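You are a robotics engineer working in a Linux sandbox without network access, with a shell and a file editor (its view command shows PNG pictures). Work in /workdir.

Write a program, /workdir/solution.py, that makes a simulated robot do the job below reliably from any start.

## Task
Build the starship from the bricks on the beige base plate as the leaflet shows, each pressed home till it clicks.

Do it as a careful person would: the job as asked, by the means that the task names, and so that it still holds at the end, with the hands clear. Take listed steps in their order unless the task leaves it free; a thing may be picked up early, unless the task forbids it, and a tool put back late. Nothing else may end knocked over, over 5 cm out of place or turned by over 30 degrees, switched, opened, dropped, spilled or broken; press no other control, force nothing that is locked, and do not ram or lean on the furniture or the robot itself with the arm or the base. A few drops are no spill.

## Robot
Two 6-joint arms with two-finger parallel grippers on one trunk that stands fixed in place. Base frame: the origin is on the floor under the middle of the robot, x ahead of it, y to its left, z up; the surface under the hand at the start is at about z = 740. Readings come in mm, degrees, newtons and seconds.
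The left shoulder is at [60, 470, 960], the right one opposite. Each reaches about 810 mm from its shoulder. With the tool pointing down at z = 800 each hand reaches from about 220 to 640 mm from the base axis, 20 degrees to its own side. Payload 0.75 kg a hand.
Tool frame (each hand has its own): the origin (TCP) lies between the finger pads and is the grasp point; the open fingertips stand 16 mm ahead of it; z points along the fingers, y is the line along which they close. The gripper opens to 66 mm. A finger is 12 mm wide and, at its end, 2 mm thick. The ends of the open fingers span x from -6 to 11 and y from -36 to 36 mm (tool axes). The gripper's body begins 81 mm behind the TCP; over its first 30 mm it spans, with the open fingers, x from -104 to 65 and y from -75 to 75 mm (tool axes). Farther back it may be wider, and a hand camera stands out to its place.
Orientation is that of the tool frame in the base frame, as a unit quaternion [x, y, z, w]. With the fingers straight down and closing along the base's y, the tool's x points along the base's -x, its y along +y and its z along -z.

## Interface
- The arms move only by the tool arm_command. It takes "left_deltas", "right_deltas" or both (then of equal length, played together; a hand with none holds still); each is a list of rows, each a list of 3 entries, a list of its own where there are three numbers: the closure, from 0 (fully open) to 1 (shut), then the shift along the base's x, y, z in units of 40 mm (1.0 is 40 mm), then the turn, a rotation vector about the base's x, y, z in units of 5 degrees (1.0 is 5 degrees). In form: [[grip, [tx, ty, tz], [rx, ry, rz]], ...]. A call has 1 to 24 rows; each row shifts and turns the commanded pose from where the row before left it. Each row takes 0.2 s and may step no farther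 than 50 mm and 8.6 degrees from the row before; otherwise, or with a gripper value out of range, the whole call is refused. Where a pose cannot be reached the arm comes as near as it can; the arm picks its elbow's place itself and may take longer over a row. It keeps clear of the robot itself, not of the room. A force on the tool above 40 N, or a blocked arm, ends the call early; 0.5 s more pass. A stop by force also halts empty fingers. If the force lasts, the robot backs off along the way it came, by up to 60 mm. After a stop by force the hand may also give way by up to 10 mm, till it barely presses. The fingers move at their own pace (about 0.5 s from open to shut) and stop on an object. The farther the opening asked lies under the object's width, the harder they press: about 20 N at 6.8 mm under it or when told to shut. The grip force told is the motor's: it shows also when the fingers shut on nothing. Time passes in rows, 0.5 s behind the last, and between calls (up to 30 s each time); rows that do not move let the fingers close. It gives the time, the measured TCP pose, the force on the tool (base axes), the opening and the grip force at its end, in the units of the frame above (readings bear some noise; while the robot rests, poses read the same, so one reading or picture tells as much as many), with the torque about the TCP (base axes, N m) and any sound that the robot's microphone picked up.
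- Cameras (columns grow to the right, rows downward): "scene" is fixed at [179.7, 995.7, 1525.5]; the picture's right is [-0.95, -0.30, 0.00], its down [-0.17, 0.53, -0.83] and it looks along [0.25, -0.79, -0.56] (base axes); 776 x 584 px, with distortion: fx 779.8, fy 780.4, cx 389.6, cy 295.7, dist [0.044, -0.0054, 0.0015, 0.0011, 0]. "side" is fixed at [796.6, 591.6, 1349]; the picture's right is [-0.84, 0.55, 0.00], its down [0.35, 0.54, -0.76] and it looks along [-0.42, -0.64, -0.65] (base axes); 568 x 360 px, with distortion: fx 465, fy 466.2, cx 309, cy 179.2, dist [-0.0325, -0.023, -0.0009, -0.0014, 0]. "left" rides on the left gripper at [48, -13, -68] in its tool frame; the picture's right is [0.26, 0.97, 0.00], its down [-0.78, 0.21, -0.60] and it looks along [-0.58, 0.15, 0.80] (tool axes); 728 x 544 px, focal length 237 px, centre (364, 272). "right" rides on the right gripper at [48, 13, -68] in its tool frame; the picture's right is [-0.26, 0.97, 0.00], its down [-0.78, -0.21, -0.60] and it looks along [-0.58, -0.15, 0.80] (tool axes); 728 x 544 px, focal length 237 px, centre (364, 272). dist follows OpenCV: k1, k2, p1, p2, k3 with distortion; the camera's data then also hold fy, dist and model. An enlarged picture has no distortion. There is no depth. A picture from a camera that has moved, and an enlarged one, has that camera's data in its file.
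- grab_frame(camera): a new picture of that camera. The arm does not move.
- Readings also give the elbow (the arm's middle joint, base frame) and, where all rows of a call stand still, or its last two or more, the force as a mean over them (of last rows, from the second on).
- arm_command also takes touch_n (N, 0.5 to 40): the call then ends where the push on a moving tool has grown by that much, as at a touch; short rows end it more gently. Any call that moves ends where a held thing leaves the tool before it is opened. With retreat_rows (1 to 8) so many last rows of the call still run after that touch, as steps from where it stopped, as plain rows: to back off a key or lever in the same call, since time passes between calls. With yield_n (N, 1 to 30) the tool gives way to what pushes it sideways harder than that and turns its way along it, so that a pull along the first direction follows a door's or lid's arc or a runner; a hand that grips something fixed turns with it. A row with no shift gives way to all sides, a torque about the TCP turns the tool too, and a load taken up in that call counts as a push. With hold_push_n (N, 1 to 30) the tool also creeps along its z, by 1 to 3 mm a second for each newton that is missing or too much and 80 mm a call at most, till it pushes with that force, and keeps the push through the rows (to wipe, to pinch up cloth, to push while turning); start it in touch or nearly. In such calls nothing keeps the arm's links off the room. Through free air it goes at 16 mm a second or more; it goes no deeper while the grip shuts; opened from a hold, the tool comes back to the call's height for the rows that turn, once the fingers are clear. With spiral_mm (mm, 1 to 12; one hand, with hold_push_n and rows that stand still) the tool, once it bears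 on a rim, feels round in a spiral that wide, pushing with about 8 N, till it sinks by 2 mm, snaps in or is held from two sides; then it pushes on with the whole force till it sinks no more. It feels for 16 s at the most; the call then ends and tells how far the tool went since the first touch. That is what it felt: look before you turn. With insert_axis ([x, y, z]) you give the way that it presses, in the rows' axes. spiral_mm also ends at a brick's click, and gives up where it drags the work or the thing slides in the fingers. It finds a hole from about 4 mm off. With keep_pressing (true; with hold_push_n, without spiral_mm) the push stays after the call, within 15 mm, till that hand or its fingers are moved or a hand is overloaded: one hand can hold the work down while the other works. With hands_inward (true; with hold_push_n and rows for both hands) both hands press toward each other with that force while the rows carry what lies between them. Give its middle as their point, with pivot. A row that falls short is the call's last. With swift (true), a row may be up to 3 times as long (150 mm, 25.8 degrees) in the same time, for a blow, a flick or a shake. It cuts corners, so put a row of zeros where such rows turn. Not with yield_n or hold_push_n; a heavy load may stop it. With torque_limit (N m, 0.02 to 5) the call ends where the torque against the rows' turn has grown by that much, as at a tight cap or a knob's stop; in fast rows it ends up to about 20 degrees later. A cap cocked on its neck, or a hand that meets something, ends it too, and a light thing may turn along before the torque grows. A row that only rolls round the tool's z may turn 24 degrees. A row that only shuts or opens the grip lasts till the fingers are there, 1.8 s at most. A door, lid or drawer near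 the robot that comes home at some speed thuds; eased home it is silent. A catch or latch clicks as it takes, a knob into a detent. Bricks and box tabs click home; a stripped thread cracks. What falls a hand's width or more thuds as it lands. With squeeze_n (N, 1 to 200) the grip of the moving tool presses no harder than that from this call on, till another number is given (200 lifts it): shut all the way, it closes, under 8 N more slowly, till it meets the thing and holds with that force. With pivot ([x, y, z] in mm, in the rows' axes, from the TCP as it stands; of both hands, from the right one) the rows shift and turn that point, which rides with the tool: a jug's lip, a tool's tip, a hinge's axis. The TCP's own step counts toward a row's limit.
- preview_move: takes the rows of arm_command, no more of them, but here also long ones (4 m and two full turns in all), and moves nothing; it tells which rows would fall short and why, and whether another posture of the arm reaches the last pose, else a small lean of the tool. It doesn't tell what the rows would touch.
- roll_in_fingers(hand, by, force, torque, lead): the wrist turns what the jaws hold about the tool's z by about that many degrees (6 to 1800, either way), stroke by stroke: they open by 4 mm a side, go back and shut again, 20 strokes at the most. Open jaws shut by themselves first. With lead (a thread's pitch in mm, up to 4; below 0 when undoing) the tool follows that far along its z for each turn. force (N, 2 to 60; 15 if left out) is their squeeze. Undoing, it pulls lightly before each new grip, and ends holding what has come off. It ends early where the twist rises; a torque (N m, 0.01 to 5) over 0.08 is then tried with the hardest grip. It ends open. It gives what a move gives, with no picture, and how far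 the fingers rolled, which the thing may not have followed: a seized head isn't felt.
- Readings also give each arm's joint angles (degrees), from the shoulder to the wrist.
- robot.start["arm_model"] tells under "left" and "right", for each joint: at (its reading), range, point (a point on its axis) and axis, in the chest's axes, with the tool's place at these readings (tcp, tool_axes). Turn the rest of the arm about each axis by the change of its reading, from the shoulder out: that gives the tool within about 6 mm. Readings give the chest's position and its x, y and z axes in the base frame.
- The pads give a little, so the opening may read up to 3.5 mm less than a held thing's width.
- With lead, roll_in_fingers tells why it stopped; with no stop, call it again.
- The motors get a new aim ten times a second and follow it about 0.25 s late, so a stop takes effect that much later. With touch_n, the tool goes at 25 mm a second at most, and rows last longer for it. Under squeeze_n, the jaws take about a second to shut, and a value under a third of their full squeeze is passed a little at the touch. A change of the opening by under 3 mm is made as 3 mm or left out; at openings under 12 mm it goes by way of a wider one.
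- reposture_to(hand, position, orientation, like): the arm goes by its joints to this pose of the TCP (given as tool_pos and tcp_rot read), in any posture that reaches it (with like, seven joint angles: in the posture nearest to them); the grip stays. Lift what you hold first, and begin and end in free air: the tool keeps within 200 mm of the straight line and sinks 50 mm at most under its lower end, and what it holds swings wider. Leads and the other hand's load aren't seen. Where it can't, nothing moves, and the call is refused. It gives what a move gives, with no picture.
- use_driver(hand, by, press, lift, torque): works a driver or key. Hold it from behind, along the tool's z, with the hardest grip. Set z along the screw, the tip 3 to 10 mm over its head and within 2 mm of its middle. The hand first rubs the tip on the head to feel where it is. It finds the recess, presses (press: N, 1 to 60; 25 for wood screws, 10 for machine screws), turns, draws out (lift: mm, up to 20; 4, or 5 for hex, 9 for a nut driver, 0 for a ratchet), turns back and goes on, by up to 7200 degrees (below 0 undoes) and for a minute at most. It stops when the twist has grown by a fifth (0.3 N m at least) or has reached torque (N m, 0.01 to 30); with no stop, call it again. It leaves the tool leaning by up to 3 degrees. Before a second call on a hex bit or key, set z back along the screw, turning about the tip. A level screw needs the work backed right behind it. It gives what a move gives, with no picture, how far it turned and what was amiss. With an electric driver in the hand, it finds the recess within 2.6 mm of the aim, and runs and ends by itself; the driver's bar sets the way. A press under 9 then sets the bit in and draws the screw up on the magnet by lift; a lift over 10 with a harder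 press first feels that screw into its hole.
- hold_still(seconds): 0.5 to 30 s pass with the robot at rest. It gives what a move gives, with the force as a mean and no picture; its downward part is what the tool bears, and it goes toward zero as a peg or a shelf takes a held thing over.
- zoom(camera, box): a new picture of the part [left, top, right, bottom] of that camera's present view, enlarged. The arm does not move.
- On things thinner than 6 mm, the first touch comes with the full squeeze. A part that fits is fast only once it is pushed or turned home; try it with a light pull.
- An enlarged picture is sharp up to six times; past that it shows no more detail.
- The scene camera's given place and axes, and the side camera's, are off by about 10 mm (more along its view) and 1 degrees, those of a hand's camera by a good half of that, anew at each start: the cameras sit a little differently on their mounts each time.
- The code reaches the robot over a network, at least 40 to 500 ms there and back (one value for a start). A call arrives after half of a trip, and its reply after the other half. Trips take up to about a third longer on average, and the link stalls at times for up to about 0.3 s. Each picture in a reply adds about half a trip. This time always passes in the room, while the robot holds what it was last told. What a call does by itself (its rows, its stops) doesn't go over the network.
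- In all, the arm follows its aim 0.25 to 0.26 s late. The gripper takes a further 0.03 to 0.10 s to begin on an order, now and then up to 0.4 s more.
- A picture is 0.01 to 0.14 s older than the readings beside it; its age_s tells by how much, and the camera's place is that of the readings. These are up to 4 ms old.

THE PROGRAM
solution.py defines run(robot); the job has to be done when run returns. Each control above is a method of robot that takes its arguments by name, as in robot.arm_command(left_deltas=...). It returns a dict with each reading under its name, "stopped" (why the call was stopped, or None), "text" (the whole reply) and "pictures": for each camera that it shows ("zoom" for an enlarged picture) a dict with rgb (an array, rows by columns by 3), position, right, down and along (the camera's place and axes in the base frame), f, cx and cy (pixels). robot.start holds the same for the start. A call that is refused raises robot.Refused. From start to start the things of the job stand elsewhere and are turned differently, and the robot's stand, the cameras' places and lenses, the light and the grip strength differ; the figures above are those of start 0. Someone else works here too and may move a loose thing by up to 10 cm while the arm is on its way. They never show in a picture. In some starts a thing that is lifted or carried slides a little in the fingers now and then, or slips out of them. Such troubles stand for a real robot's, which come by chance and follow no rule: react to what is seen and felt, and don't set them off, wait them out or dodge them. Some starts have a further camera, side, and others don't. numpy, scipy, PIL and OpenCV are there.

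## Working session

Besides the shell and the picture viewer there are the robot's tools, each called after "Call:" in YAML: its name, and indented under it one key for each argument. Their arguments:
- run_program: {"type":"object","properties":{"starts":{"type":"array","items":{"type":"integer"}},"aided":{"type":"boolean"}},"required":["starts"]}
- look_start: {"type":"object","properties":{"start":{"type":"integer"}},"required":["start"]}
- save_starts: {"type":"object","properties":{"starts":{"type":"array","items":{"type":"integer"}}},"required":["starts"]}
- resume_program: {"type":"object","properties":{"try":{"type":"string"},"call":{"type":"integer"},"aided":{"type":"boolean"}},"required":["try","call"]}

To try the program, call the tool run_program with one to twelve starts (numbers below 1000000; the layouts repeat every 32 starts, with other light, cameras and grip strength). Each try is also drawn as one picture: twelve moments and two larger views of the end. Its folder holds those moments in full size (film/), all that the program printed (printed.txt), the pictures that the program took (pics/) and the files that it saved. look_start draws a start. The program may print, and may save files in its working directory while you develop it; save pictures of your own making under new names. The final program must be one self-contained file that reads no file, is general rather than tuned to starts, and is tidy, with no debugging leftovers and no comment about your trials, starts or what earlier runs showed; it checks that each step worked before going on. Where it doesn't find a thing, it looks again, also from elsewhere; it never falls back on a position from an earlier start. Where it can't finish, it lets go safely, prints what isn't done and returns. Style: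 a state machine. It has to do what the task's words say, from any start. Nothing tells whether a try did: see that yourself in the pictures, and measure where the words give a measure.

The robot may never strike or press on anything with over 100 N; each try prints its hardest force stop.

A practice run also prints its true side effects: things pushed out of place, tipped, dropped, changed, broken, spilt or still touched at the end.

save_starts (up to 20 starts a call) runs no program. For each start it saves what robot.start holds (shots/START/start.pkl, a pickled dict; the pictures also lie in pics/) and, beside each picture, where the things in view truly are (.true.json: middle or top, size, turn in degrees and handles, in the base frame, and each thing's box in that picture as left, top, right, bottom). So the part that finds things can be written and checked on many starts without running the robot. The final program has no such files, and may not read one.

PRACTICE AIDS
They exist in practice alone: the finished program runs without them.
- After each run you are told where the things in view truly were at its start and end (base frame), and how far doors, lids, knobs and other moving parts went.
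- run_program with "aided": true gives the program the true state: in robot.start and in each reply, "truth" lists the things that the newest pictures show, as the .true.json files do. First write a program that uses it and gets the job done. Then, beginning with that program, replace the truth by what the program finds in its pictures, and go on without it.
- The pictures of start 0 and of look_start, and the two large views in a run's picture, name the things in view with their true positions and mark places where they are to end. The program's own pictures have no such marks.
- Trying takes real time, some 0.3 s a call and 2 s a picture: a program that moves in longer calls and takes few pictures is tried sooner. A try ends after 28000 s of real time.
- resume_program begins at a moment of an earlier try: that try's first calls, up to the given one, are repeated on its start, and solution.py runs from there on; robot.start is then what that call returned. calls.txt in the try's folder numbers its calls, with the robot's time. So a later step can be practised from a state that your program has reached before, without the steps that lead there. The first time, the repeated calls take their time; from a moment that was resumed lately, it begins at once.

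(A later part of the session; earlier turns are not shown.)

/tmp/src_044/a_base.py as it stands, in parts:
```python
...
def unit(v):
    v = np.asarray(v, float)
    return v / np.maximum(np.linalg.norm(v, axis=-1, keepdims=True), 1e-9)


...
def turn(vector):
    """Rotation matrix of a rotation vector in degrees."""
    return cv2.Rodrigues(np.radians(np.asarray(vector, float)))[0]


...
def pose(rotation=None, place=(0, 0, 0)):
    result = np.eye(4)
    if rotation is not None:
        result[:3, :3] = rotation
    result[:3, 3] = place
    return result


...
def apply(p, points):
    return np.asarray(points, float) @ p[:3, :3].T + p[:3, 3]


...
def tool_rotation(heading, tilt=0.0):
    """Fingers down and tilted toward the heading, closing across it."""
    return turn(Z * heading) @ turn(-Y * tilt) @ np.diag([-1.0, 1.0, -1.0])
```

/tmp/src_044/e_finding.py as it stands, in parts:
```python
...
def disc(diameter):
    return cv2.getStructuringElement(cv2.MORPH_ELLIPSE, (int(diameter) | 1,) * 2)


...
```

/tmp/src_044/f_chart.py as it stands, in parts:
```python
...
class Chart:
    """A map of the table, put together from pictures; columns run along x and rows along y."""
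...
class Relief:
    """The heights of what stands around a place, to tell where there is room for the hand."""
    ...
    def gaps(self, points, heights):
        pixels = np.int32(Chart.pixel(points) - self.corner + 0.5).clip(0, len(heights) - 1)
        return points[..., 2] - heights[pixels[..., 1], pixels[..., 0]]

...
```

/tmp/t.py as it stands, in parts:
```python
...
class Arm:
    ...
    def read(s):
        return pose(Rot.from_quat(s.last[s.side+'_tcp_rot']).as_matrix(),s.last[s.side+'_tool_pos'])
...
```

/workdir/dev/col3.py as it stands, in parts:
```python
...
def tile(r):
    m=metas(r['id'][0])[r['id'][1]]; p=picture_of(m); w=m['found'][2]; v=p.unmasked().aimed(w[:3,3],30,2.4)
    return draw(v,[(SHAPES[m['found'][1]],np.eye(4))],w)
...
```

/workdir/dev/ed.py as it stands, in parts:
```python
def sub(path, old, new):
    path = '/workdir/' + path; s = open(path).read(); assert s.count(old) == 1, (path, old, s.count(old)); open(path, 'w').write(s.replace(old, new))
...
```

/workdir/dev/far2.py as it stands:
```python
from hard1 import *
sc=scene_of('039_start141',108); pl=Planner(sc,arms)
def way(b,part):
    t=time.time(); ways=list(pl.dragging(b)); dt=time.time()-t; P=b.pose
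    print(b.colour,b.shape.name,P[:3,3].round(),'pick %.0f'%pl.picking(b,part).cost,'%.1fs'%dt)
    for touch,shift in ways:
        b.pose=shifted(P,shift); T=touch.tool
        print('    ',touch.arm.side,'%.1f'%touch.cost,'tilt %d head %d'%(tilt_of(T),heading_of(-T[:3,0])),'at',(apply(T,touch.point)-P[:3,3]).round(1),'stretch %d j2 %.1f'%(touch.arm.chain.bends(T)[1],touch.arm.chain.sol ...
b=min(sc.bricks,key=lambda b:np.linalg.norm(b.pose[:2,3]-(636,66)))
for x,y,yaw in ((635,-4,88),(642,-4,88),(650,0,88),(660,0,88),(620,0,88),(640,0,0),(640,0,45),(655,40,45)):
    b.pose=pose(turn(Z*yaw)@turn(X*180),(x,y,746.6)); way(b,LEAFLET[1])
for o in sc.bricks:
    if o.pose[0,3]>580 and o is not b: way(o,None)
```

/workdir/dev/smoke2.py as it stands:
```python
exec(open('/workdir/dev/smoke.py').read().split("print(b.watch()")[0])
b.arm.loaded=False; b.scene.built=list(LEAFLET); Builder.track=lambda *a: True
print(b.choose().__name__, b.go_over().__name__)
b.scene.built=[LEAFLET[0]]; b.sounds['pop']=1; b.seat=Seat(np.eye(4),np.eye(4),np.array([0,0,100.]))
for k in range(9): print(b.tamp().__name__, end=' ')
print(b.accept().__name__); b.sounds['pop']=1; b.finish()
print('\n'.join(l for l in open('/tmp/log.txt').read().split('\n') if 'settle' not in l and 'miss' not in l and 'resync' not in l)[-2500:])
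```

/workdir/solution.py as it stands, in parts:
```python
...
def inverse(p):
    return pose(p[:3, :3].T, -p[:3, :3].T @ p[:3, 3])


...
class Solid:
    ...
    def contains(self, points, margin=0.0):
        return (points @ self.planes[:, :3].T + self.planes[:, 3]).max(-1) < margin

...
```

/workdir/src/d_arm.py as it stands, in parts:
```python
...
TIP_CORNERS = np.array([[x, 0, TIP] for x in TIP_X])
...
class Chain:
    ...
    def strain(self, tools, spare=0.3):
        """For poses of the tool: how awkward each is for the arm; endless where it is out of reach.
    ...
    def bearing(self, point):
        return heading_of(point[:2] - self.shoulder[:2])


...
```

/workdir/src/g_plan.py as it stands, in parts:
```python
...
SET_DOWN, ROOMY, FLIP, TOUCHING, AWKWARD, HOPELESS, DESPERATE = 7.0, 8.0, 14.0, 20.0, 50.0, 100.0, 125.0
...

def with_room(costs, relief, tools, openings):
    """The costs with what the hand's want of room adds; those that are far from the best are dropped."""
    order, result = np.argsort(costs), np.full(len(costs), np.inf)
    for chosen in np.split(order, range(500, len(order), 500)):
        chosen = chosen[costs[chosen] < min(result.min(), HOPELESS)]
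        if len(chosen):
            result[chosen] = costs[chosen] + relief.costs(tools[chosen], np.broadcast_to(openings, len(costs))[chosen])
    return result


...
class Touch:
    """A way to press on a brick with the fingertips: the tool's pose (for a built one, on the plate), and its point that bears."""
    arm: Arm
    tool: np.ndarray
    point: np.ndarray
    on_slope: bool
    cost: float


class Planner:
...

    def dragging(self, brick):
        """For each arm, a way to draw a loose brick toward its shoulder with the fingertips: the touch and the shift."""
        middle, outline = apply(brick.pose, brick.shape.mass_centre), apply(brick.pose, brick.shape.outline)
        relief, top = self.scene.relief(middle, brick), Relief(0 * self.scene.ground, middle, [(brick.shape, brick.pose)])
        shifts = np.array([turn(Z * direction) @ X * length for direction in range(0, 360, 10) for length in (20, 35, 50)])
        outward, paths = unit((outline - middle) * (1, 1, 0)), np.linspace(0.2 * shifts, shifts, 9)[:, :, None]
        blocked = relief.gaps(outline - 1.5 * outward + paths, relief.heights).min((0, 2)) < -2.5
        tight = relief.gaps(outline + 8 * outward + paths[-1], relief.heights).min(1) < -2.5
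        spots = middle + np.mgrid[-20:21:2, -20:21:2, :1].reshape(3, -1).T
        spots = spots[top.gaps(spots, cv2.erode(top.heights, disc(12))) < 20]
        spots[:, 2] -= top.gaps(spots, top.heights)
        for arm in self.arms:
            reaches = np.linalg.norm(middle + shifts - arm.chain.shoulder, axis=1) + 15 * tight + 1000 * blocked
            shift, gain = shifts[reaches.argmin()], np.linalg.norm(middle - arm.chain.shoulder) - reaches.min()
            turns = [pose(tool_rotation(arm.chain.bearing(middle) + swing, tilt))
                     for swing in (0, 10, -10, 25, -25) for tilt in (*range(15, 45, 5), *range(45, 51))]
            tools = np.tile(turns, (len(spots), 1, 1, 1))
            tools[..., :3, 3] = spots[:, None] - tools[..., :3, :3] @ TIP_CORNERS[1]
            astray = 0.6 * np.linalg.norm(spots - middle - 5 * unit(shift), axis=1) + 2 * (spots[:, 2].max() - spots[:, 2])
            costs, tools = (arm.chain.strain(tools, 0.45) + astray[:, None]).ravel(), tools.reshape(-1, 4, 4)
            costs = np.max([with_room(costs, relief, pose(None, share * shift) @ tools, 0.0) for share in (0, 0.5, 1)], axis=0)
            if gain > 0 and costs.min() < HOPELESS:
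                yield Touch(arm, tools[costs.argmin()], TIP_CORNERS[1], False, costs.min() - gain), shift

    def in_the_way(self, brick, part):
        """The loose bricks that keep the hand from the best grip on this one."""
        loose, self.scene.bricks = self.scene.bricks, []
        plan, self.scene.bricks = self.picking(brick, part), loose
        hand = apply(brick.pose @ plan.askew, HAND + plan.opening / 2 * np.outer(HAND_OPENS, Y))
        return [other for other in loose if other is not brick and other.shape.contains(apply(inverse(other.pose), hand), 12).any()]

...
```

Call:
resume_program:
  try: "046_start301"
  call: 306

```text
start 301: the program ran to its end; ended at 808 s after 105 calls; force stops 0; side effects: none; picture: runs/047_start301/film.png
truly, at the start (base frame, mm): beige base plate middle [467.0, -60.0, 751.0], turned -102.0 degrees; dark grey two-by-four brick middle [340.0, -38.0, 755.0], turned -11.0 degrees; dark grey two-by-four brick middle [636.0, 66.0, 746.0], turned 90.0 degrees; white two-by-three sloped brick middle [287.0, -265.0, 746.0], turned -47.0 degrees; white two-by-four brick middle [530.0, -251.0, 755.0], turned 87.0 degrees; white two-by-four brick middle [585.0, -178.0, 755.0], turned 82.0 degrees; red two-by-two sloped brick middle [429.0, 124.0, 755.0], turned -92.0 degrees; red two-by-two sloped brick middle [281.0, -215.0, 746.0], turned -19.0 degrees; grey two-by-six brick middle [303.0, -119.0, 746.0], turned -84.0 degrees; grey two-by-six brick middle [483.0, 120.0, 755.0], turned 87.0 degrees; black two-by-two brick middle [427.0, 172.0, 755.0], turned -90.0 degrees; white two-by-three brick middle [533.0, -307.0, 755.0], turned -31.0 degrees; white two-by-two sloped brick middle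 [517.0, 160.0, 755.0], turned -99.0 degrees; black round brick middle [324.0, -386.0, 746.0], turned -85.0 degrees; black round brick middle [480.0, 188.0, 755.0], turned 95.0 degrees; red two-by-four brick middle [554.0, 40.0, 755.0], turned -175.0 degrees
truly, at the end (base frame, mm): beige base plate middle [468.0, -59.0, 751.0], turned -101.0 degrees; dark grey two-by-four brick middle [463.0, -83.0, 758.0], turned 79.0 degrees; dark grey two-by-four brick middle [429.0, -156.0, 757.0], turned -136.0 degrees; white two-by-three sloped brick middle [259.0, -287.0, 746.0], turned -47.0 degrees; white two-by-four brick middle [530.0, -251.0, 755.0], turned 87.0 degrees; white two-by-four brick middle [585.0, -178.0, 755.0], turned 82.0 degrees; red two-by-two sloped brick middle [429.0, 124.0, 755.0], turned -92.0 degrees; red two-by-two sloped brick middle [281.0, -215.0, 746.0], turned -19.0 degrees; grey two-by-six brick middle [303.0, -119.0, 746.0], turned -84.0 degrees; grey two-by-six brick middle [483.0, 120.0, 755.0], turned 87.0 degrees; black two-by-two brick middle [427.0, 172.0, 755.0], turned -90.0 degrees; white two-by-three brick middle [533.0, -307.0, 755.0], turned -31.0 degrees; white two-by-two sloped brick middle [517.0, 160.0, 755.0], turned -99.0 degrees; black round brick middle [286.0, -396.0, 746.0], turned -84.0 degrees; black round brick middle [480.0, 188.0, 755.0], turned 95.0 degrees; red two-by-four brick middle [520.0, 70.0, 755.0], turned -175.0 degrees
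drag dark grey 2x4 [635.    0.8 746.5] [-11.3 -43.5   0.   -0.   -0.   -0.3]
set down dark grey 2x4
drag red 2x2 slope [617.8 133.4 747.9] [ 2.9 41.6 -0.  -0.   0.   0.6]
drag white 2x3 slope [589.2 293.8 750.1] [-1.9 11.4 -5.3 24.9  1.3  5.4]
drag white 2x3 slope [ 288.3 -261.6  744.8] [-28.3 -22.5   0.   -0.    0.    0.2]
drag black round [ 326.7 -381.9  744.8] [-37.9 -11.    0.   -0.    0.   -0.1]
drag red 2x4 [553.1  44.8 753.8] [-33.7  30.5   0.    0.   -0.   -0.2]
built 1 t=808 real=480 grasp=1 missed=0 set_down=1 dropped=0 lost=0 search=0 regrip=0 land=0 hook=0 level=0 press=0 lift_off=0 tug=0 tamp=0 stop=0
```

```bash
cd /workdir; d=$(ls -d runs/04[7-9]* | tail -1); echo $d; grep -v "text \|travel miss" $d/log.txt | cut -c1-200 | head -90
```

```text
runs/047_start301
[306] resumed; joints off by [ 0.1 -0.   0.1  0.  -0.  -0. ] ['stopped', 'text', 'time', 'left_tool_pos', 'left_tcp_rot', 'left_force', 'left_ft_torque', 'left_grip_width', 'left_grip_force', 'left_jo
[306] CHOOSE t=614 built 1, loose 18 drift [0. 0. 0.]
[306] DRAG t=614 
[306]    way dark grey 2x4 [635.    0.8 746.5] left 12.0 tilt 47 shift [-8.7 49.2  0. ]
[306]    way dark grey 2x4 [635.    0.8 746.5] right 8.8 tilt 47 shift [ -8.7 -49.2   0. ]
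[308]    id 308 [635.   1. 747.] dark grey 2x4 0.91 [-1.   1.8 -0.1] down [-0.  0.  1.] 1.8s
[313]    settle True 3 [-0.3  0.7 -1.7  0.1 -0.5 -0. ]
[314]    touched [-1.5  0.6  0.4 -0.1  0.3  0.2] J [38.7 69.3 41.6 -0.7 22.9  2.7] F [3.2, 2.4, 0.9]
[316]    dragged True [ 0.9 -3.8 -6.  -0.2  0.5  0. ] F [7.7, 5.2, -1.7]
[320]    id 320 [625. -47. 746.] dark grey 2x4 0.90 [-1.3  4.1 -0.1] down [-0.  0.  1.] 1.4s
[320] CHOOSE t=638 built 1, loose 18 drift [0. 0. 0.]
[320] INSPECT t=638 dark grey 2x4 for 2 at [624. -43. 747.]: right cost 91.9 tilt 40 heading 13 twist 15 opening 44
[322]    id 322 [624. -43. 747.] dark grey 2x4 0.85 [-0.3  0.5 -0.2] down [-0.  0.  1.] 1.3s
[322] GRASP t=643 dark grey 2x4 for 2 at [623. -42. 747.]: right cost 90.8 tilt 40 heading 14 twist 14 opening 44 corr [ 0.3  0.  -0.2]
[328]    settle True 0 [ 0.4  0.5  0.7 -0.  -0.   0.2]
[329]    close 6 31.6 4.7 t=652.5 width 31.8 axis [-1.  0.  0.]
[330]    close 200 30.8 22.7 t=654.0 width 31.8 axis [-1.  0.  0.]
[332]    hold True 0.94 [-4.1 -0.2  3.3  1.1 -0.3  0.4] y -0.16 w 30.8 22.2
[332]    setting_down 36.7 [ 420. -142.  777.] tilt -40 heading 135
[332] SET_DOWN t=656 
[332]    setting_down 36.7 [ 420. -142.  777.] tilt -40 heading 135
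[338]    id 338 [ 430. -152.  757.] dark grey 2x4 0.82 [-1.   1.8 -2.9] down [-0.1 -1.   0. ] 1.4s
[338] DRAG t=672 
[338]    way red 2x2 slope [617.8 133.4 747.9] left -16.8 tilt 29 shift [ 0. 50.  0.]
[343]    id 343 [618. 133. 748.] red 2x2 slope 0.90 [ 0.5  0.4 -0.4] down [ 0. -1. -0.] 2.0s
[349]    settle True 4 [ 0.1 -0.7  1.2 -0.5 -0.4 -0.1]
[350]    touched [-2.2  0.6 -1.4  0.   0.5 -0.1] J [31.7 56.4 59.3 -0.3 32.2  2.8] F [0.7, -0.2, 5.4]
[352]    dragged True [-1.9  9.5 -8.5  0.6  0.9  0.5] F [7.2, -5.0, 1.4]
[356]    id 356 [618. 184. 748.] red 2x2 slope 0.75 [ 3.  -9.  -0.4] down [ 0. -1. -0.] 1.6s
[356] DRAG t=704 
[356]    way white 2x3 slope [589.2 293.8 750.1] left -39.2 tilt 14 shift [-47.   17.1   0. ]
[358]    id 358 [589. 294. 750.] white 2x3 slope 0.75 [-0.6  1.   0.9] down [ 0.4  0.1 -0.9] 1.4s
[360]    settle True 0 [ 0.1 -1.  -0.9 -0.1  0.1 -0.2]
[361]    touched [-1.7  0.2  0.5  0.2  0.3 -0.3] J [19.6 45.  77.4 -0.1 40.7  3.4] F [-6.3, 2.1, 5.4]
[363]    dragged True [-3.9  0.2 -1.8  0.   0.3 -0.2] F [5.7, -1.6, -3.3]
[367]    id 367 [542. 312. 750.] none 5.7s
[368]    id 368 [589. 295. 750.] white 2x3 slope 0.86 [-0.1 10.4 -7.2] down [-0.  0. -1.] 2.4s
[368] DRAG t=723 
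[368]    way white 2x3 slope [ 288.3 -261.6  744.8] right -25.6 tilt 14 shift [-38.3 -32.1   0. ]
[372]    id 372 [ 288. -262.  745.] white 2x3 slope 0.80 [-0.4 -0.1 -0.3] down [-0. -0. -1.] 1.6s
[374]    settle True 0 [-0.5 -0.3 -1.5 -0.2  0.1 -0.1]
[375]    touched [-0.8 -0.4 -0.1 -0.2  0.2  0. ] J [ 47.7  16.2 138.1 -32.4  15.6  63.2] F [-4.3, -3.7, 14.0]
[377]    dragged False [-10.4  -9.6  -7.2  -1.1   1.1   0.1] F [2.6, 3.5, 0.1]
[381]    id 381 [ 249. -294.  745.] white 2x3 slope 0.81 [10.7  9.7 -0.2] down [-0. -0. -1.] 1.4s
[381] DRAG t=754 
[381]    way black round [ 326.7 -381.9  744.8] right -14.1 tilt 14 shift [-47.  -17.1   0. ]
[382]      resync
[385]    id 385 [ 327. -382.  745.] black round 0.77 [ 0.5 -0.5 -1. ] down [ 0. -0. -1.] 1.4s
[388]    settle True 1 [-0.2  0.9 -0.6  0.1 -0.3 -0.5]
[389]    touched [-2.5 -0.5 -0.8 -0.   0.6  0.2] J [ 23.8  13.3 144.3 -42.8  13.   74.4] F [-3.9, -0.9, 17.8]
[391]    dragged True [-7.4 -3.2 -6.2 -0.6  1.6 -0. ] F [4.8, 2.5, 0.7]
[395]    id 395 [ 280. -399.  745.] black round 0.81 [ 9.8  6.2 -1.1] down [ 0.  0. -1.] 1.7s
[395] DRAG t=776 
[395]    way red 2x4 [553.1  44.8 753.8] left -44.1 tilt 29 shift [-38.3  32.1   0. ]
[395]    way red 2x4 [553.1  44.8 753.8] right -39.5 tilt 40 shift [-38.3 -32.1   0. ]
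[399]    id 399 [553.  45. 754.] red 2x4 0.91 [-0.1  1.2  0.4] down [-0. -0. -1.] 1.3s
[402]    settle True 1 [-0.5  0.1 -0.2 -0.   0.  -0.4]
[403]    touched [-1.1  0.8 -0.5  0.2  0.3 -0.3] J [41.4 54.3 62.6 -0.3 31.1  3.2] F [-2.9, 0.8, 4.4]
[405]    dragged True [-4.6  2.6 -7.5  0.4  0.5 -0.3] F [6.1, -5.2, 0.1]
[409]    id 409 [515.  78. 754.] red 2x4 0.89 [ 3.7 -2.4  0.7] down [-0. -0. -1.] 1.2s
[409] FINISH t=801 
[411] built 1 t=808 real=480 grasp=1 missed=0 set_down=1 dropped=0 lost=0 search=0 regrip=0 land=0 hook=0 level=0 press=0 lift_off=0 tug=0 tamp=0 stop=0
```

```bash
cd /workdir; cat > /tmp/edit6.py <<'EOF'
import sys
sys.path.insert(0, "/workdir/dev")
from ed import sub, between
src = open("/workdir/src/g_plan.py").read()
a, b = src.index("    def dragging(self, brick):"), src.index("    def in_the_way(self, brick, part):")
src = src[:a] + '''    def dragging(self, brick):
        """For each arm, a way to draw a loose brick toward its shoulder with the fingertips: the touch and the shift."""
        middle, outline = apply(brick.pose, brick.shape.mass_centre), apply(brick.pose, brick.shape.outline)
        relief, spots = self.scene.relief(middle, brick), top_spots(brick)
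        shifts = np.array([turn(Z * direction) @ X * length for direction in range(0, 360, 10) for length in (20, 35, 50)])
        outward, paths = unit((outline - middle) * (1, 1, 0)), np.linspace(0.2 * shifts, shifts, 9)[:, :, None]
        blocked = relief.gaps(outline - 1.5 * outward + paths, relief.heights).min((0, 2)) < -2.5
        tight = relief.gaps(outline + 8 * outward + paths[-1], relief.heights).min(1) < -2.5
        for arm in self.arms:
            reaches = np.linalg.norm(middle + shifts - arm.chain.shoulder, axis=1) + 15 * tight + 1000 * blocked
            shift, gain = shifts[reaches.argmin()], np.linalg.norm(middle - arm.chain.shoulder) - reaches.min()
            turns = [pose(tool_rotation(arm.chain.bearing(middle) + swing, tilt))
                     for swing in (0, 10, -10, 25, -25) for tilt in (*range(15, 45, 5), *range(45, 51))]
            tools = np.tile(turns, (len(spots), 1, 1, 1))
            tools[..., :3, 3] = spots[:, None] - tools[..., :3, :3] @ TIP_CORNERS[1]
            astray = 0.6 * np.linalg.norm(spots - middle - 5 * unit(shift), axis=1) + 2 * (spots[:, 2].max() - spots[:, 2])
            costs, tools = (arm.chain.strain(tools, 0.45) + astray[:, None]).ravel(), tools.reshape(-1, 4, 4)
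            costs = np.max([with_room(costs, relief, pose(None, k * shift) @ tools, 0.0) for k in (0, 0.5, 1)], axis=0)
            if gain > 0 and costs.min() < HOPELESS:
                yield Touch(arm, tools[costs.argmin()], TIP_CORNERS[1], False, costs.min() - gain), shift

''' + src[b:]
open("/workdir/src/g_plan.py", "w").write(src)
sub("src/g_plan.py", '''def with_room(costs, relief, tools, openings):''', '''def top_spots(brick):
    """Points on the upper side of a loose brick, far enough from its edges for a fingertip not to slide off."""
    middle = apply(brick.pose, brick.shape.mass_centre)
    top = Relief(Chart().inside, middle, [(brick.shape, brick.pose)])
    spots = middle + np.mgrid[-20:21:2, -20:21:2, :1].reshape(3, -1).T
    spots = spots[top.gaps(spots, cv2.erode(top.heights, disc(8 * Chart.SCALE))) < 20]
    return spots - np.outer(top.gaps(spots, top.heights), Z)


def with_room(costs, relief, tools, openings):''')
sub("src/g_plan.py", '''    """A way to press on a brick with the fingertips: the tool's pose (for a built one, on the plate), and its point that bears."""''',
 '''    """A way to press on a brick with the fingertips: the tool's pose, and its point that bears.
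    For a brick that is built in, the pose is that on the plate."""''')
EOF
python3 /tmp/edit6.py; cd dev; python3 far2.py | head -6; cd ..; ./build.sh dev/snap.py dev/trace.py dev/guard.py dev/timing.py; (cd dev; python3 smoke.py | tail -3; python3 smoke2.py | tail -3); ./build.sh; diff -r /tmp/src_044 src | grep -c '^[<>]'; awk 'length > 130 {print FILENAME": "FNR}' src/*.py; wc -c runs/044_start30*/printed.txt; cat dev/last.py; cd dev; python3 last.py 044 300 302 303
```

```text
dark grey 2x4 [635.  -4. 747.] pick 197 0.1s
     right 2.9 tilt 47 head 39 at [ -4.  -10.    4.8] stretch 581 j2 68.0 shift [ -9. -49.] -> 72
dark grey 2x4 [642.  -4. 747.] pick inf 0.0s
     right 9.9 tilt 47 head 38 at [ -4.  -10.    4.8] stretch 586 j2 69.9 shift [-17. -47.] -> 74
dark grey 2x4 [650.   0. 747.] pick inf 0.0s
dark grey 2x4 [660.   0. 747.] pick inf 0.0s
2883 solution.py
[11]    id 11 [450. 250. 752.] none 0.8s
[11] CHOOSE t=0 built 1, loose 0 drift [0. 0. 0.]

[358] ACCEPT t=34 {'click': 0, 'pop': 1}
[358] FINISH t=34 

2664 solution.py
97
src/e_finding.py: 178
src/g_plan.py: 367
  0 runs/044_start300/printed.txt
678 runs/044_start301/printed.txt
  0 runs/044_start302/printed.txt
  0 runs/044_start303/printed.txt
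678 total
"""last.py RUN : the last picture of each start"""
from env import *
import glob
ims=[];L=[]
for d in sorted(glob.glob('/workdir/runs/%s_start*'%sys.argv[1])):
    if len(sys.argv)>2 and d.split('start')[1] not in sys.argv[2:]: continue
    f=max(glob.glob(d+'/pics/*zoom.png'),key=lambda f:int(os.path.basename(f).split('_')[0]))
    im=cv2.imread(f); im=np.uint8(np.clip(255*(im/255.)**0.7,0,255)); ims.append(im); L.append(d.split('_')[-1])
mont(ims,'/tmp/v.png',3 if len(ims)<10 else 4,0.66 if len(ims)<10 else 0.55,L)
```

View /tmp/v.png

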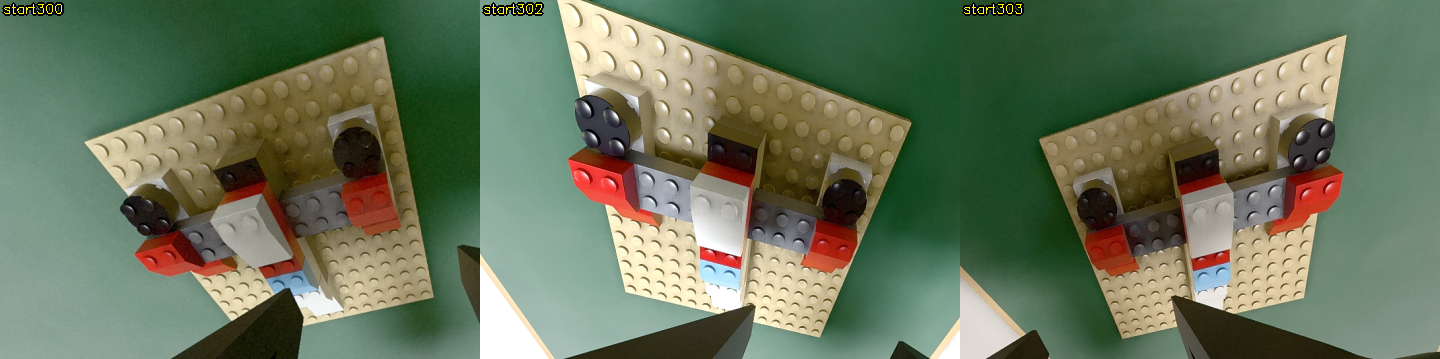

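```bash
cd /workdir; sed -n 176,180p src/e_finding.py; sed -n 365,368p src/g_plan.py
```

```text
    def refine(self, shape, where, reaches=(1.8, 1.2, 0.8, 0.5, 0.4)):
        fit = fit_pose(self.fine, [(shape, np.eye(4))], where, [6] * 3 + [8] * 3, reaches, self.others)
        if any(other.contains(apply(inverse(at), fit.pose[:3, 3]), 1.0) or shape.contains(apply(inverse(fit.pose), at[:3, 3]), 1.0)
               for other, at, _ in self.others):
            fit = Fit(where)
        plan, self.scene.bricks = self.picking(brick, part), loose
        hand = apply(brick.pose @ plan.askew, HAND + plan.opening / 2 * np.outer(HAND_OPENS, Y))
        return [other for other in loose if other is not brick and other.shape.contains(apply(inverse(other.pose), hand), 12).any()]
```

```bash
cd /workdir; cat > /tmp/edit7.py <<'EOF'
import sys
sys.path.insert(0, "/workdir/dev")
from ed import sub
sub("src/e_finding.py", '''        if any(other.contains(apply(inverse(at), fit.pose[:3, 3]), 1.0) or shape.contains(apply(inverse(fit.pose), at[:3, 3]), 1.0)
               for other, at, _ in self.others):''', '''        if any(other.contains(apply(inverse(at), fit.pose[:3, 3]), 1.0)
               or shape.contains(apply(inverse(fit.pose), at[:3, 3]), 1.0) for other, at, _ in self.others):''')
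sub("src/g_plan.py", '''        return [other for other in loose if other is not brick and other.shape.contains(apply(inverse(other.pose), hand), 12).any()]''',
'''        return [other for other in loose
                if other is not brick and other.shape.contains(apply(inverse(other.pose), hand), 12).any()]''')
EOF
python3 /tmp/edit7.py; ./build.sh; cp -r src /tmp/src_048; cp solution.py /tmp/solution_048.py; grep -n "#" solution.py | grep -v "# ---" | cut -c1-170; sed -n '/def choose/,/def inspect/p' solution.py
```

```text
2665 solution.py
20:# Poses (4 x 4 matrices, mm) and angles (degrees)
101:# Shapes: the edges that a camera can see of a brick, the plate or a finger
257:# Pictures, and fitting shapes to their edges
427:    score: float = -1e9     # mm of edge found, less a toll for what is missing
428:    share: float = 0.0      # part of all edges that is found
429:    outline: float = 0.0    # the same for the bodies' own edges, without studs
430:    weakest: float = 0.0    # the same for those of the outline's edges that run in the worst direction
516:# The arms
520:TIP = 16.0                  # the fingers end this far ahead of the TCP
521:TIP_X = (-2.17, 7.82)       # and span this part of the tool's x
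524:MAX_STRETCH = 590.0         # from shoulder to wrist
525:STIFFNESS = np.array([1.6, 4.6, 4.0, 0.6, 1.5, 0.5])        # of each joint, N m a degree
526:JITTER = np.array([0.09, 0.17, 0.22, 0.13, 0.22, 0.2])      # degrees by which a joint that moves misses
527:DRIFT = np.array([0.03, 0.02, 0.1, 0.07, 0.15, 0.1])        # and by which one that should stand moves
563:HAND_MARGINS = np.where(HAND[:, 2] > -30, 0.9, 8.0)           # the room that each point needs below it
564:BULGES = np.array([(x, side * y, z) for side in (-1, 1)       # the robot keeps these points of the hand
566:TRUNK_EDGE = np.array([208.0, 832.0])                         # ahead of or above this edge (x, z) of its body
912:# Finding the plate and the bricks
1150:# The table seen from above
1285:# The starship, and what is known of the table
1294:    cell: np.ndarray        # its pose on the plate
1331:    lead: float = 0.0                               # by how much its colour has fitted better than any other
1332:    moves: int = 0                                  # how often it has been put down
1333:    failed: list = field(default_factory=list)      # tool poses at which a grip on it has failed
1540:# Choosing grips, and places to put a brick down. All choices are rated by costs.
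1543:TILTS = np.arange(-35, 51, 5)               # of the hand as it takes a brick
1544:DROP_TILTS = np.arange(-45, 66, 5)          # and as it lets one go; the steepest need a small fall
1545:GRIP_HEIGHT = 3.8           # of the fingertips above the bottom of a brick that is to be pressed on
1548:LEAN = np.array([9.0, 7.0])         # the roll and pitch with which a brick comes down on one corner
1758:        self.failed = []        # tool poses at which the part that is due hasn't gone on
1958:# The state machine
1964:FAR, FARTHEST = 720.0, 800.0    # from a shoulder: where a brick gets hard to take, and where it can't be touched
1965:GENTLE, FIRM = 6, 200       # limits to the squeeze, N
1967:ENGAGED = 1.0               # how high a brick stands on its studs once they have entered it
1968:DIPPED = 1.4                # how low its pivot is once the corner has dipped between them
2016:        self.sounds, self.tries = Counter(), Counter()      # both since the last part was done
2020:        self.cells, self.suspects, self.spots = CELLS, [], []       # where to look: roughly, at any rate, if need be
2023:        self.on_studs = False       # the held brick may have taken hold of studs
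2024:        self.unsure = False         # a brick has popped loose, and a later click may be its own
    def choose(self):
        """Picks the easiest part of the step that is due, unless another brick has to be moved first."""
        scene = self.scene
        left = [part for part in LEAFLET if part not in scene.built]
        if not left:
            return self.go_over
        if not self.again("choose", 25):
            return self.finish
        options = [(brick, part) for part in left for brick in scene.bricks
                   if part.step == left[0].step and same_kind(brick, part)]
        strays = [brick for brick in scene.bricks if scene.on_plate(brick)]
        if strays:
            options = [option for option in options if strays == [option[0]]] or [(brick, None) for brick in strays]
        if not options or scene.surplus(options[0][0]) > 0 and self.tries["search"] < 1:
            return self.search
        self.plan = min(itertools.starmap(self.planner.picking, options),
                        key=lambda plan: plan.cost + 0.3 * (plan.arm is not self.arm) + 30 * max(0.75 - plan.brick.share, 0))
        if self.plan.cost > DESPERATE and self.reach(self.plan.brick.pose[:3, 3]) > FAR and self.again("drag", 4):
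            return self.drag
        if self.plan.cost == np.inf:
            return self.search
        if self.plan.cramped and self.again("clear", 3):
            plans = [self.planner.picking(brick, None) for brick in self.planner.in_the_way(self.plan.brick, self.plan.part)]
            self.plan = min([plan for plan in plans if plan.cost < np.inf and not plan.cramped],
                            key=lambda plan: plan.cost, default=self.plan)
        self.tries["inspect"] = 0
        return self.inspect

    def drag(self):
        """Draws a brick that lies too far off for a good grip nearer, with the fingertips on its top."""
        place, ways = self.plan.brick.pose[:3, 3], list(self.planner.dragging(self.plan.brick))
        if not ways:
            return self.choose
        touch, shift = min(ways, key=lambda way: way[0].cost)
        self.use(touch.arm)
        arm = self.arm
        arm.set_opening(LOOK_OPENING)
        self.travel(shifted(touch.tool, Z * 28))
        brick = self.note_brick(arm.look(around(place, 42, 42)), place, 16, self.plan.brick)
        if brick is None:
            return self.lost
        target = shifted(touch.tool, brick.pose[:3, 3] + self.correction - place)
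        self.touch_down(target, touch.point, 0.0)
        arm.glide_through([shifted(target, -Z * 7), shifted(target, shift - Z * 7)], stride=3, learn=False)
        arm.glide(shifted(target, shift + Z * 28), stride=8, learn=False)
        arm.move_fingers(LOOK_OPENING)
        spots = brick.pose[:3, 3] + np.outer((1, 0, 0.5), shift)
        found = any(self.note_brick(arm.look(around(spot, 50, 50)), spot, 20, brick) for spot in spots)
        return self.choose if found else self.lost

    def inspect(self):
```

Call:
run_program:
  starts: [333,327,336,337,322,325]

```text
start 333: the program ran to its end; ended at 2590 s after 1365 calls; force stops 0; side effects: none; picture: runs/048_start333/film.png
truly, at the start (base frame, mm): beige base plate middle [467.0, -60.0, 751.0], turned -102.0 degrees; dark grey two-by-four brick middle [340.0, -38.0, 755.0], turned -11.0 degrees; dark grey two-by-four brick middle [636.0, 66.0, 746.0], turned 90.0 degrees; white two-by-three sloped brick middle [287.0, -265.0, 746.0], turned -47.0 degrees; white two-by-four brick middle [530.0, -251.0, 755.0], turned 87.0 degrees; white two-by-four brick middle [585.0, -178.0, 755.0], turned 82.0 degrees; red two-by-two sloped brick middle [429.0, 124.0, 755.0], turned -92.0 degrees; red two-by-two sloped brick middle [281.0, -215.0, 746.0], turned -19.0 degrees; grey two-by-six brick middle [303.0, -119.0, 746.0], turned -84.0 degrees; grey two-by-six brick middle [483.0, 120.0, 755.0], turned 87.0 degrees; black two-by-two brick middle [427.0, 172.0, 755.0], turned -90.0 degrees; white two-by-three brick middle [533.0, -307.0, 755.0], turned -31.0 degrees; white two-by-two sloped brick middle [517.0, 160.0, 755.0], turned -99.0 degrees; black round brick middle [324.0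, -386.0, 746.0], turned -85.0 degrees; black round brick middle [480.0, 188.0, 755.0], turned 95.0 degrees; red two-by-four brick middle [554.0, 40.0, 755.0], turned -175.0 degrees
truly, at the end (base frame, mm): beige base plate middle [465.0, -65.0, 751.0], turned -102.0 degrees; dark grey two-by-four brick middle [460.0, -89.0, 758.0], turned 78.0 degrees; dark grey two-by-four brick middle [467.0, -57.0, 758.0], turned 78.0 degrees; white two-by-three sloped brick middle [473.0, -30.0, 758.0], turned 78.0 degrees; white two-by-four brick middle [421.0, -80.0, 758.0], turned 78.0 degrees; white two-by-four brick middle [499.0, -97.0, 758.0], turned 78.0 degrees; red two-by-two sloped brick middle [423.0, -72.0, 777.0], turned 78.0 degrees; red two-by-two sloped brick middle [426.0, -57.0, 758.0], turned 78.0 degrees; grey two-by-six brick middle [485.0, -86.0, 767.0], turned 168.0 degrees; grey two-by-six brick middle [438.0, -76.0, 767.0], turned -12.0 degrees; black two-by-two brick middle [459.0, -96.0, 767.0], turned -102.0 degrees; white two-by-three brick middle [466.0, -61.0, 767.0], turned 78.0 degrees; white two-by-two sloped brick middle [470.0, -42.0, 767.0], turned 78.0 degrees; black round brick middle [419.0, -88.0, 767.0], turned -12.0 degrees; black round brick middle [498.0, -105.0, 767.0], turned 168.0 degrees; red two-by-four brick middle [462.0, -81.0, 777.0], turned 78.0 degrees

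start 327: the program ran to its end; ended at 2209 s after 1375 calls; force stops 1, the hardest at 52 N; side effects: none; picture: runs/048_start327/film.png
truly, at the start (base frame, mm): beige base plate middle [462.0, -41.0, 751.0], turned -88.0 degrees; dark grey two-by-four brick middle [293.0, 98.0, 746.0], turned -68.0 degrees; dark grey two-by-four brick middle [482.0, 48.0, 755.0], turned -172.0 degrees; white two-by-three sloped brick middle [523.0, -229.0, 755.0], turned -148.0 degrees; white two-by-four brick middle [586.0, -395.0, 746.0], turned 37.0 degrees; white two-by-four brick middle [350.0, -77.0, 755.0], turned -169.0 degrees; red two-by-two sloped brick middle [449.0, 121.0, 755.0], turned 10.0 degrees; red two-by-two sloped brick middle [377.0, -21.0, 755.0], turned -19.0 degrees; grey two-by-six brick middle [516.0, -426.0, 746.0], turned -175.0 degrees; grey two-by-six brick middle [483.0, 120.0, 755.0], turned 87.0 degrees; black two-by-two brick middle [415.0, 162.0, 755.0], turned -124.0 degrees; white two-by-three brick middle [346.0, -133.0, 755.0], turned 18.0 degrees; white two-by-two sloped brick middle [488.0, 356.0, 746.0], turned 112.0 degrees; black round brick middle [460.0, -281.0, 755.0], turned 156.0 degrees; black round brick middle [480.0, 188.0, 755.0], turned 95.0 degrees; red two-by-four brick middle [422.0, 352.0, 746.0], turned 6.0 degrees
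truly, at the end (base frame, mm): beige base plate middle [464.0, -34.0, 751.0], turned -93.0 degrees; dark grey two-by-four brick middle [440.0, -32.0, 758.0], turned 177.0 degrees; dark grey two-by-four brick middle [472.0, -34.0, 758.0], turned 177.0 degrees; white two-by-three sloped brick middle [500.0, -36.0, 758.0], turned -3.0 degrees; white two-by-four brick middle [437.0, -72.0, 758.0], turned -3.0 degrees; white two-by-four brick middle [442.0, 8.0, 758.0], turned 177.0 degrees; red two-by-two sloped brick middle [466.0, 6.0, 758.0], turned -3.0 degrees; red two-by-two sloped brick middle [461.0, -74.0, 758.0], turned -3.0 degrees; grey two-by-six brick middle [446.0, -57.0, 767.0], turned -93.0 degrees; grey two-by-six brick middle [449.0, -9.0, 767.0], turned 87.0 degrees; black two-by-two brick middle [432.0, -32.0, 767.0], turned 177.0 degrees; white two-by-three brick middle [468.0, -34.0, 767.0], turned -3.0 degrees; white two-by-two sloped brick middle [488.0, -35.0, 767.0], turned -3.0 degrees; black round brick middle [429.0, -72.0, 767.0], turned 87.0 degrees; black round brick middle [434.0, 8.0, 767.0], turned 87.0 degrees; red two-by-four brick middle [448.0, -33.0, 777.0], turned 177.0 degrees

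start 336: the program ran to its end; ended at 2215 s after 1288 calls; force stops 0; side effects: none; picture: runs/048_start336/film.png
truly, at the start (base frame, mm): beige base plate middle [488.0, -48.0, 751.0], turned -90.0 degrees; dark grey two-by-four brick middle [434.0, -273.0, 755.0], turned -148.0 degrees; dark grey two-by-four brick middle [443.0, -322.0, 755.0], turned 71.0 degrees; white two-by-three sloped brick middle [377.0, -298.0, 755.0], turned -21.0 degrees; white two-by-four brick middle [566.0, -239.0, 755.0], turned 158.0 degrees; white two-by-four brick middle [482.0, -143.0, 755.0], turned -71.0 degrees; red two-by-two sloped brick middle [442.0, 129.0, 755.0], turned -163.0 degrees; red two-by-two sloped brick middle [582.0, -72.0, 755.0], turned -102.0 degrees; grey two-by-six brick middle [399.0, 85.0, 755.0], turned -34.0 degrees; grey two-by-six brick middle [508.0, 98.0, 755.0], turned 67.0 degrees; black two-by-two brick middle [427.0, 171.0, 755.0], turned -90.0 degrees; white two-by-three brick middle [600.0, -189.0, 755.0], turned -121.0 degrees; white two-by-two sloped brick middle [370.0, 240.0, 755.0], turned -169.0 degrees; black round brick middle [316.0, -127.0, 746.0], turned -72.0 degrees; black round brick middle [480.0, 188.0, 755.0], turned 95.0 degrees; red two-by-four brick middle [304.0, -47.0, 746.0], turned -89.0 degrees
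truly, at the end (base frame, mm): beige base plate middle [458.0, -55.0, 751.0], turned -90.0 degrees; dark grey two-by-four brick middle [434.0, -55.0, 758.0], turned 180.0 degrees; dark grey two-by-four brick middle [466.0, -55.0, 758.0], turned 0.0 degrees; white two-by-three sloped brick middle [494.0, -55.0, 758.0], turned 0.0 degrees; white two-by-four brick middle [434.0, -15.0, 758.0], turned 180.0 degrees; white two-by-four brick middle [434.0, -95.0, 758.0], turned 180.0 degrees; red two-by-two sloped brick middle [458.0, -15.0, 758.0], turned 0.0 degrees; red two-by-two sloped brick middle [442.0, -95.0, 777.0], turned 0.0 degrees; grey two-by-six brick middle [442.0, -79.0, 767.0], turned -90.0 degrees; grey two-by-six brick middle [442.0, -31.0, 767.0], turned 90.0 degrees; black two-by-two brick middle [426.0, -55.0, 767.0], turned 180.0 degrees; white two-by-three brick middle [462.0, -55.0, 767.0], turned 180.0 degrees; white two-by-two sloped brick middle [482.0, -55.0, 767.0], turned 0.0 degrees; black round brick middle [426.0, -95.0, 767.0], turned -90.0 degrees; black round brick middle [426.0, -15.0, 767.0], turned 90.0 degrees; red two-by-four brick middle [442.0, -55.0, 777.0], turned 180.0 degrees

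start 337: the program ran to its end; ended at 1988 s after 1374 calls; force stops 1, the hardest at 46 N; side effects: none; picture: runs/048_start337/film.png
truly, at the start (base frame, mm): beige base plate middle [509.0, -96.0, 751.0], turned -138.0 degrees; dark grey two-by-four brick middle [621.0, -47.0, 755.0], turned 81.0 degrees; dark grey two-by-four brick middle [330.0, -179.0, 746.0], turned -97.0 degrees; white two-by-three sloped brick middle [576.0, -227.0, 755.0], turned -85.0 degrees; white two-by-four brick middle [435.0, -202.0, 755.0], turned 179.0 degrees; white two-by-four brick middle [485.0, -256.0, 755.0], turned 110.0 degrees; red two-by-two sloped brick middle [500.0, 52.0, 755.0], turned -95.0 degrees; red two-by-two sloped brick middle [386.0, -90.0, 746.0], turned 171.0 degrees; grey two-by-six brick middle [480.0, -441.0, 752.0], turned 88.0 degrees; grey two-by-six brick middle [554.0, 46.0, 755.0], turned 85.0 degrees; black two-by-two brick middle [501.0, 100.0, 755.0], turned -93.0 degrees; white two-by-three brick middle [549.0, -421.0, 755.0], turned -70.0 degrees; white two-by-two sloped brick middle [599.0, 71.0, 755.0], turned -152.0 degrees; black round brick middle [627.0, -215.0, 755.0], turned 145.0 degrees; black round brick middle [555.0, 114.0, 755.0], turned 92.0 degrees; red two-by-four brick middle [639.0, 25.0, 755.0], turned 35.0 degrees
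truly, at the end (base frame, mm): beige base plate middle [506.0, -106.0, 751.0], turned -135.0 degrees; dark grey two-by-four brick middle [512.0, -101.0, 758.0], turned 45.0 degrees; dark grey two-by-four brick middle [489.0, -123.0, 758.0], turned -135.0 degrees; white two-by-three sloped brick middle [492.0, -121.0, 787.0], turned 45.0 degrees; white two-by-four brick middle [461.0, -95.0, 758.0], turned -135.0 degrees; white two-by-four brick middle [517.0, -152.0, 758.0], turned 45.0 degrees; red two-by-two sloped brick middle [466.0, -89.0, 777.0], turned 45.0 degrees; red two-by-two sloped brick middle [478.0, -78.0, 758.0], turned 45.0 degrees; grey two-by-six brick middle [511.0, -135.0, 767.0], turned 135.0 degrees; grey two-by-six brick middle [478.0, -101.0, 767.0], turned 135.0 degrees; black two-by-two brick middle [483.0, -129.0, 767.0], turned -135.0 degrees; white two-by-three brick middle [509.0, -104.0, 767.0], turned 44.0 degrees; white two-by-two sloped brick middle [523.0, -90.0, 767.0], turned 45.0 degrees; black round brick middle [455.0, -100.0, 767.0], turned 135.0 degrees; black round brick middle [511.0, -157.0, 767.0], turned 45.0 degrees; red two-by-four brick middle [495.0, -118.0, 777.0], turned 45.0 degrees
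Seen in its place and pressed hard, but a click is missing: the black 2x2 of step 7.

start 322: the program ran to its end; ended at 2492 s after 1643 calls; force stops 4, the hardest at 45 N; side effects: none; picture: runs/048_start322/film.png
truly, at the start (base frame, mm): beige base plate middle [504.0, 32.0, 751.0], turned -106.0 degrees; dark grey two-by-four brick middle [665.0, 140.0, 752.0], turned -56.0 degrees; dark grey two-by-four brick middle [636.0, -96.0, 755.0], turned 94.0 degrees; white two-by-three sloped brick middle [533.0, -259.0, 755.0], turned 84.0 degrees; white two-by-four brick middle [404.0, 54.0, 755.0], turned -3.0 degrees; white two-by-four brick middle [466.0, -93.0, 755.0], turned 81.0 degrees; red two-by-two sloped brick middle [494.0, 176.0, 755.0], turned 132.0 degrees; red two-by-two sloped brick middle [604.0, -20.0, 755.0], turned 100.0 degrees; grey two-by-six brick middle [437.0, -384.0, 746.0], turned 174.0 degrees; grey two-by-six brick middle [533.0, 170.0, 755.0], turned 87.0 degrees; black two-by-two brick middle [495.0, 237.0, 755.0], turned 155.0 degrees; white two-by-three brick middle [586.0, -253.0, 755.0], turned 160.0 degrees; white two-by-two sloped brick middle [562.0, 299.0, 755.0], turned 98.0 degrees; black round brick middle [598.0, -87.0, 755.0], turned -118.0 degrees; black round brick middle [530.0, 238.0, 755.0], turned 95.0 degrees; red two-by-four brick middle [345.0, 219.0, 746.0], turned 143.0 degrees
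truly, at the end (base frame, mm): beige base plate middle [468.0, 52.0, 751.0], turned -101.0 degrees; dark grey two-by-four brick middle [476.0, 50.0, 758.0], turned -11.0 degrees; dark grey two-by-four brick middle [444.0, 56.0, 758.0], turned 169.0 degrees; white two-by-three sloped brick middle [448.0, 55.0, 787.0], turned -11.0 degrees; white two-by-four brick middle [452.0, 95.0, 758.0], turned -11.0 degrees; white two-by-four brick middle [437.0, 17.0, 758.0], turned 169.0 degrees; red two-by-two sloped brick middle [475.0, 91.0, 758.0], turned -11.0 degrees; red two-by-two sloped brick middle [445.0, 15.0, 777.0], turned -11.0 degrees; grey two-by-six brick middle [448.0, 31.0, 767.0], turned -101.0 degrees; grey two-by-six brick middle [457.0, 78.0, 767.0], turned 79.0 degrees; black two-by-two brick middle [436.0, 58.0, 767.0], turned 169.0 degrees; white two-by-three brick middle [472.0, 51.0, 767.0], turned -11.0 degrees; white two-by-two sloped brick middle [491.0, 47.0, 767.0], turned -11.0 degrees; black round brick middle [429.0, 18.0, 767.0], turned -101.0 degrees; black round brick middle [444.0, 97.0, 767.0], turned 79.0 degrees; red two-by-four brick middle [452.0, 55.0, 777.0], turned 169.0 degrees
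Seen in its place and pressed hard, but a click is missing: the white 2x2 slope of step 8.
Seen in its place and pressed hard, but a click is missing: the black round of step 9.

start 325: the program ran to its end; ended at 2742 s after 1549 calls; force stops 6, the hardest at 50 N; side effects: none; picture: runs/048_start325/film.png
truly, at the start (base frame, mm): beige base plate middle [518.0, -42.0, 751.0], turned -110.0 degrees; dark grey two-by-four brick middle [380.0, 7.0, 755.0], turned -84.0 degrees; dark grey two-by-four brick middle [339.0, 26.0, 755.0], turned 103.0 degrees; white two-by-three sloped brick middle [296.0, -343.0, 746.0], turned -133.0 degrees; white two-by-four brick middle [303.0, -32.0, 746.0], turned -41.0 degrees; white two-by-four brick middle [298.0, -156.0, 746.0], turned -83.0 degrees; red two-by-two sloped brick middle [429.0, 124.0, 755.0], turned -92.0 degrees; red two-by-two sloped brick middle [324.0, -81.0, 746.0], turned 9.0 degrees; grey two-by-six brick middle [450.0, -240.0, 755.0], turned -52.0 degrees; grey two-by-six brick middle [483.0, 120.0, 755.0], turned 87.0 degrees; black two-by-two brick middle [427.0, 171.0, 755.0], turned -90.0 degrees; white two-by-three brick middle [284.0, -229.0, 746.0], turned -43.0 degrees; white two-by-two sloped brick middle [398.0, 92.0, 755.0], turned -5.0 degrees; black round brick middle [553.0, -294.0, 755.0], turned 113.0 degrees; black round brick middle [480.0, 188.0, 755.0], turned 95.0 degrees; red two-by-four brick middle [303.0, 183.0, 746.0], turned -23.0 degrees
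truly, at the end (base frame, mm): beige base plate middle [491.0, -67.0, 751.0], turned -110.0 degrees; dark grey two-by-four brick middle [483.0, -90.0, 758.0], turned -110.0 degrees; dark grey two-by-four brick middle [493.0, -59.0, 758.0], turned 70.0 degrees; white two-by-three sloped brick middle [484.0, -86.0, 787.0], turned 70.0 degrees; white two-by-four brick middle [520.0, -103.0, 758.0], turned -110.0 degrees; white two-by-four brick middle [445.0, -76.0, 758.0], turned -110.0 degrees; red two-by-two sloped brick middle [528.0, -80.0, 758.0], turned 71.0 degrees; red two-by-two sloped brick middle [453.0, -54.0, 758.0], turned 71.0 degrees; grey two-by-six brick middle [463.0, -74.0, 767.0], turned -20.0 degrees; grey two-by-six brick middle [508.0, -90.0, 767.0], turned -20.0 degrees; black two-by-two brick middle [480.0, -97.0, 767.0], turned -110.0 degrees; white two-by-three brick middle [492.0, -63.0, 767.0], turned -110.0 degrees; white two-by-two sloped brick middle [499.0, -44.0, 767.0], turned 70.0 degrees; black round brick middle [442.0, -84.0, 767.0], turned 160.0 degrees; black round brick middle [518.0, -110.0, 767.0], turned 70.0 degrees; red two-by-four brick middle [485.0, -82.0, 777.0], turned -110.0 degrees
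Seen in its place and pressed hard, but a click is missing: the grey 2x6 of step 6.
```

```bash
cd /workdir/dev; python3 last.py 048; cmp ../solution.py /tmp/solution_048.py && echo same
```

```text
same
```

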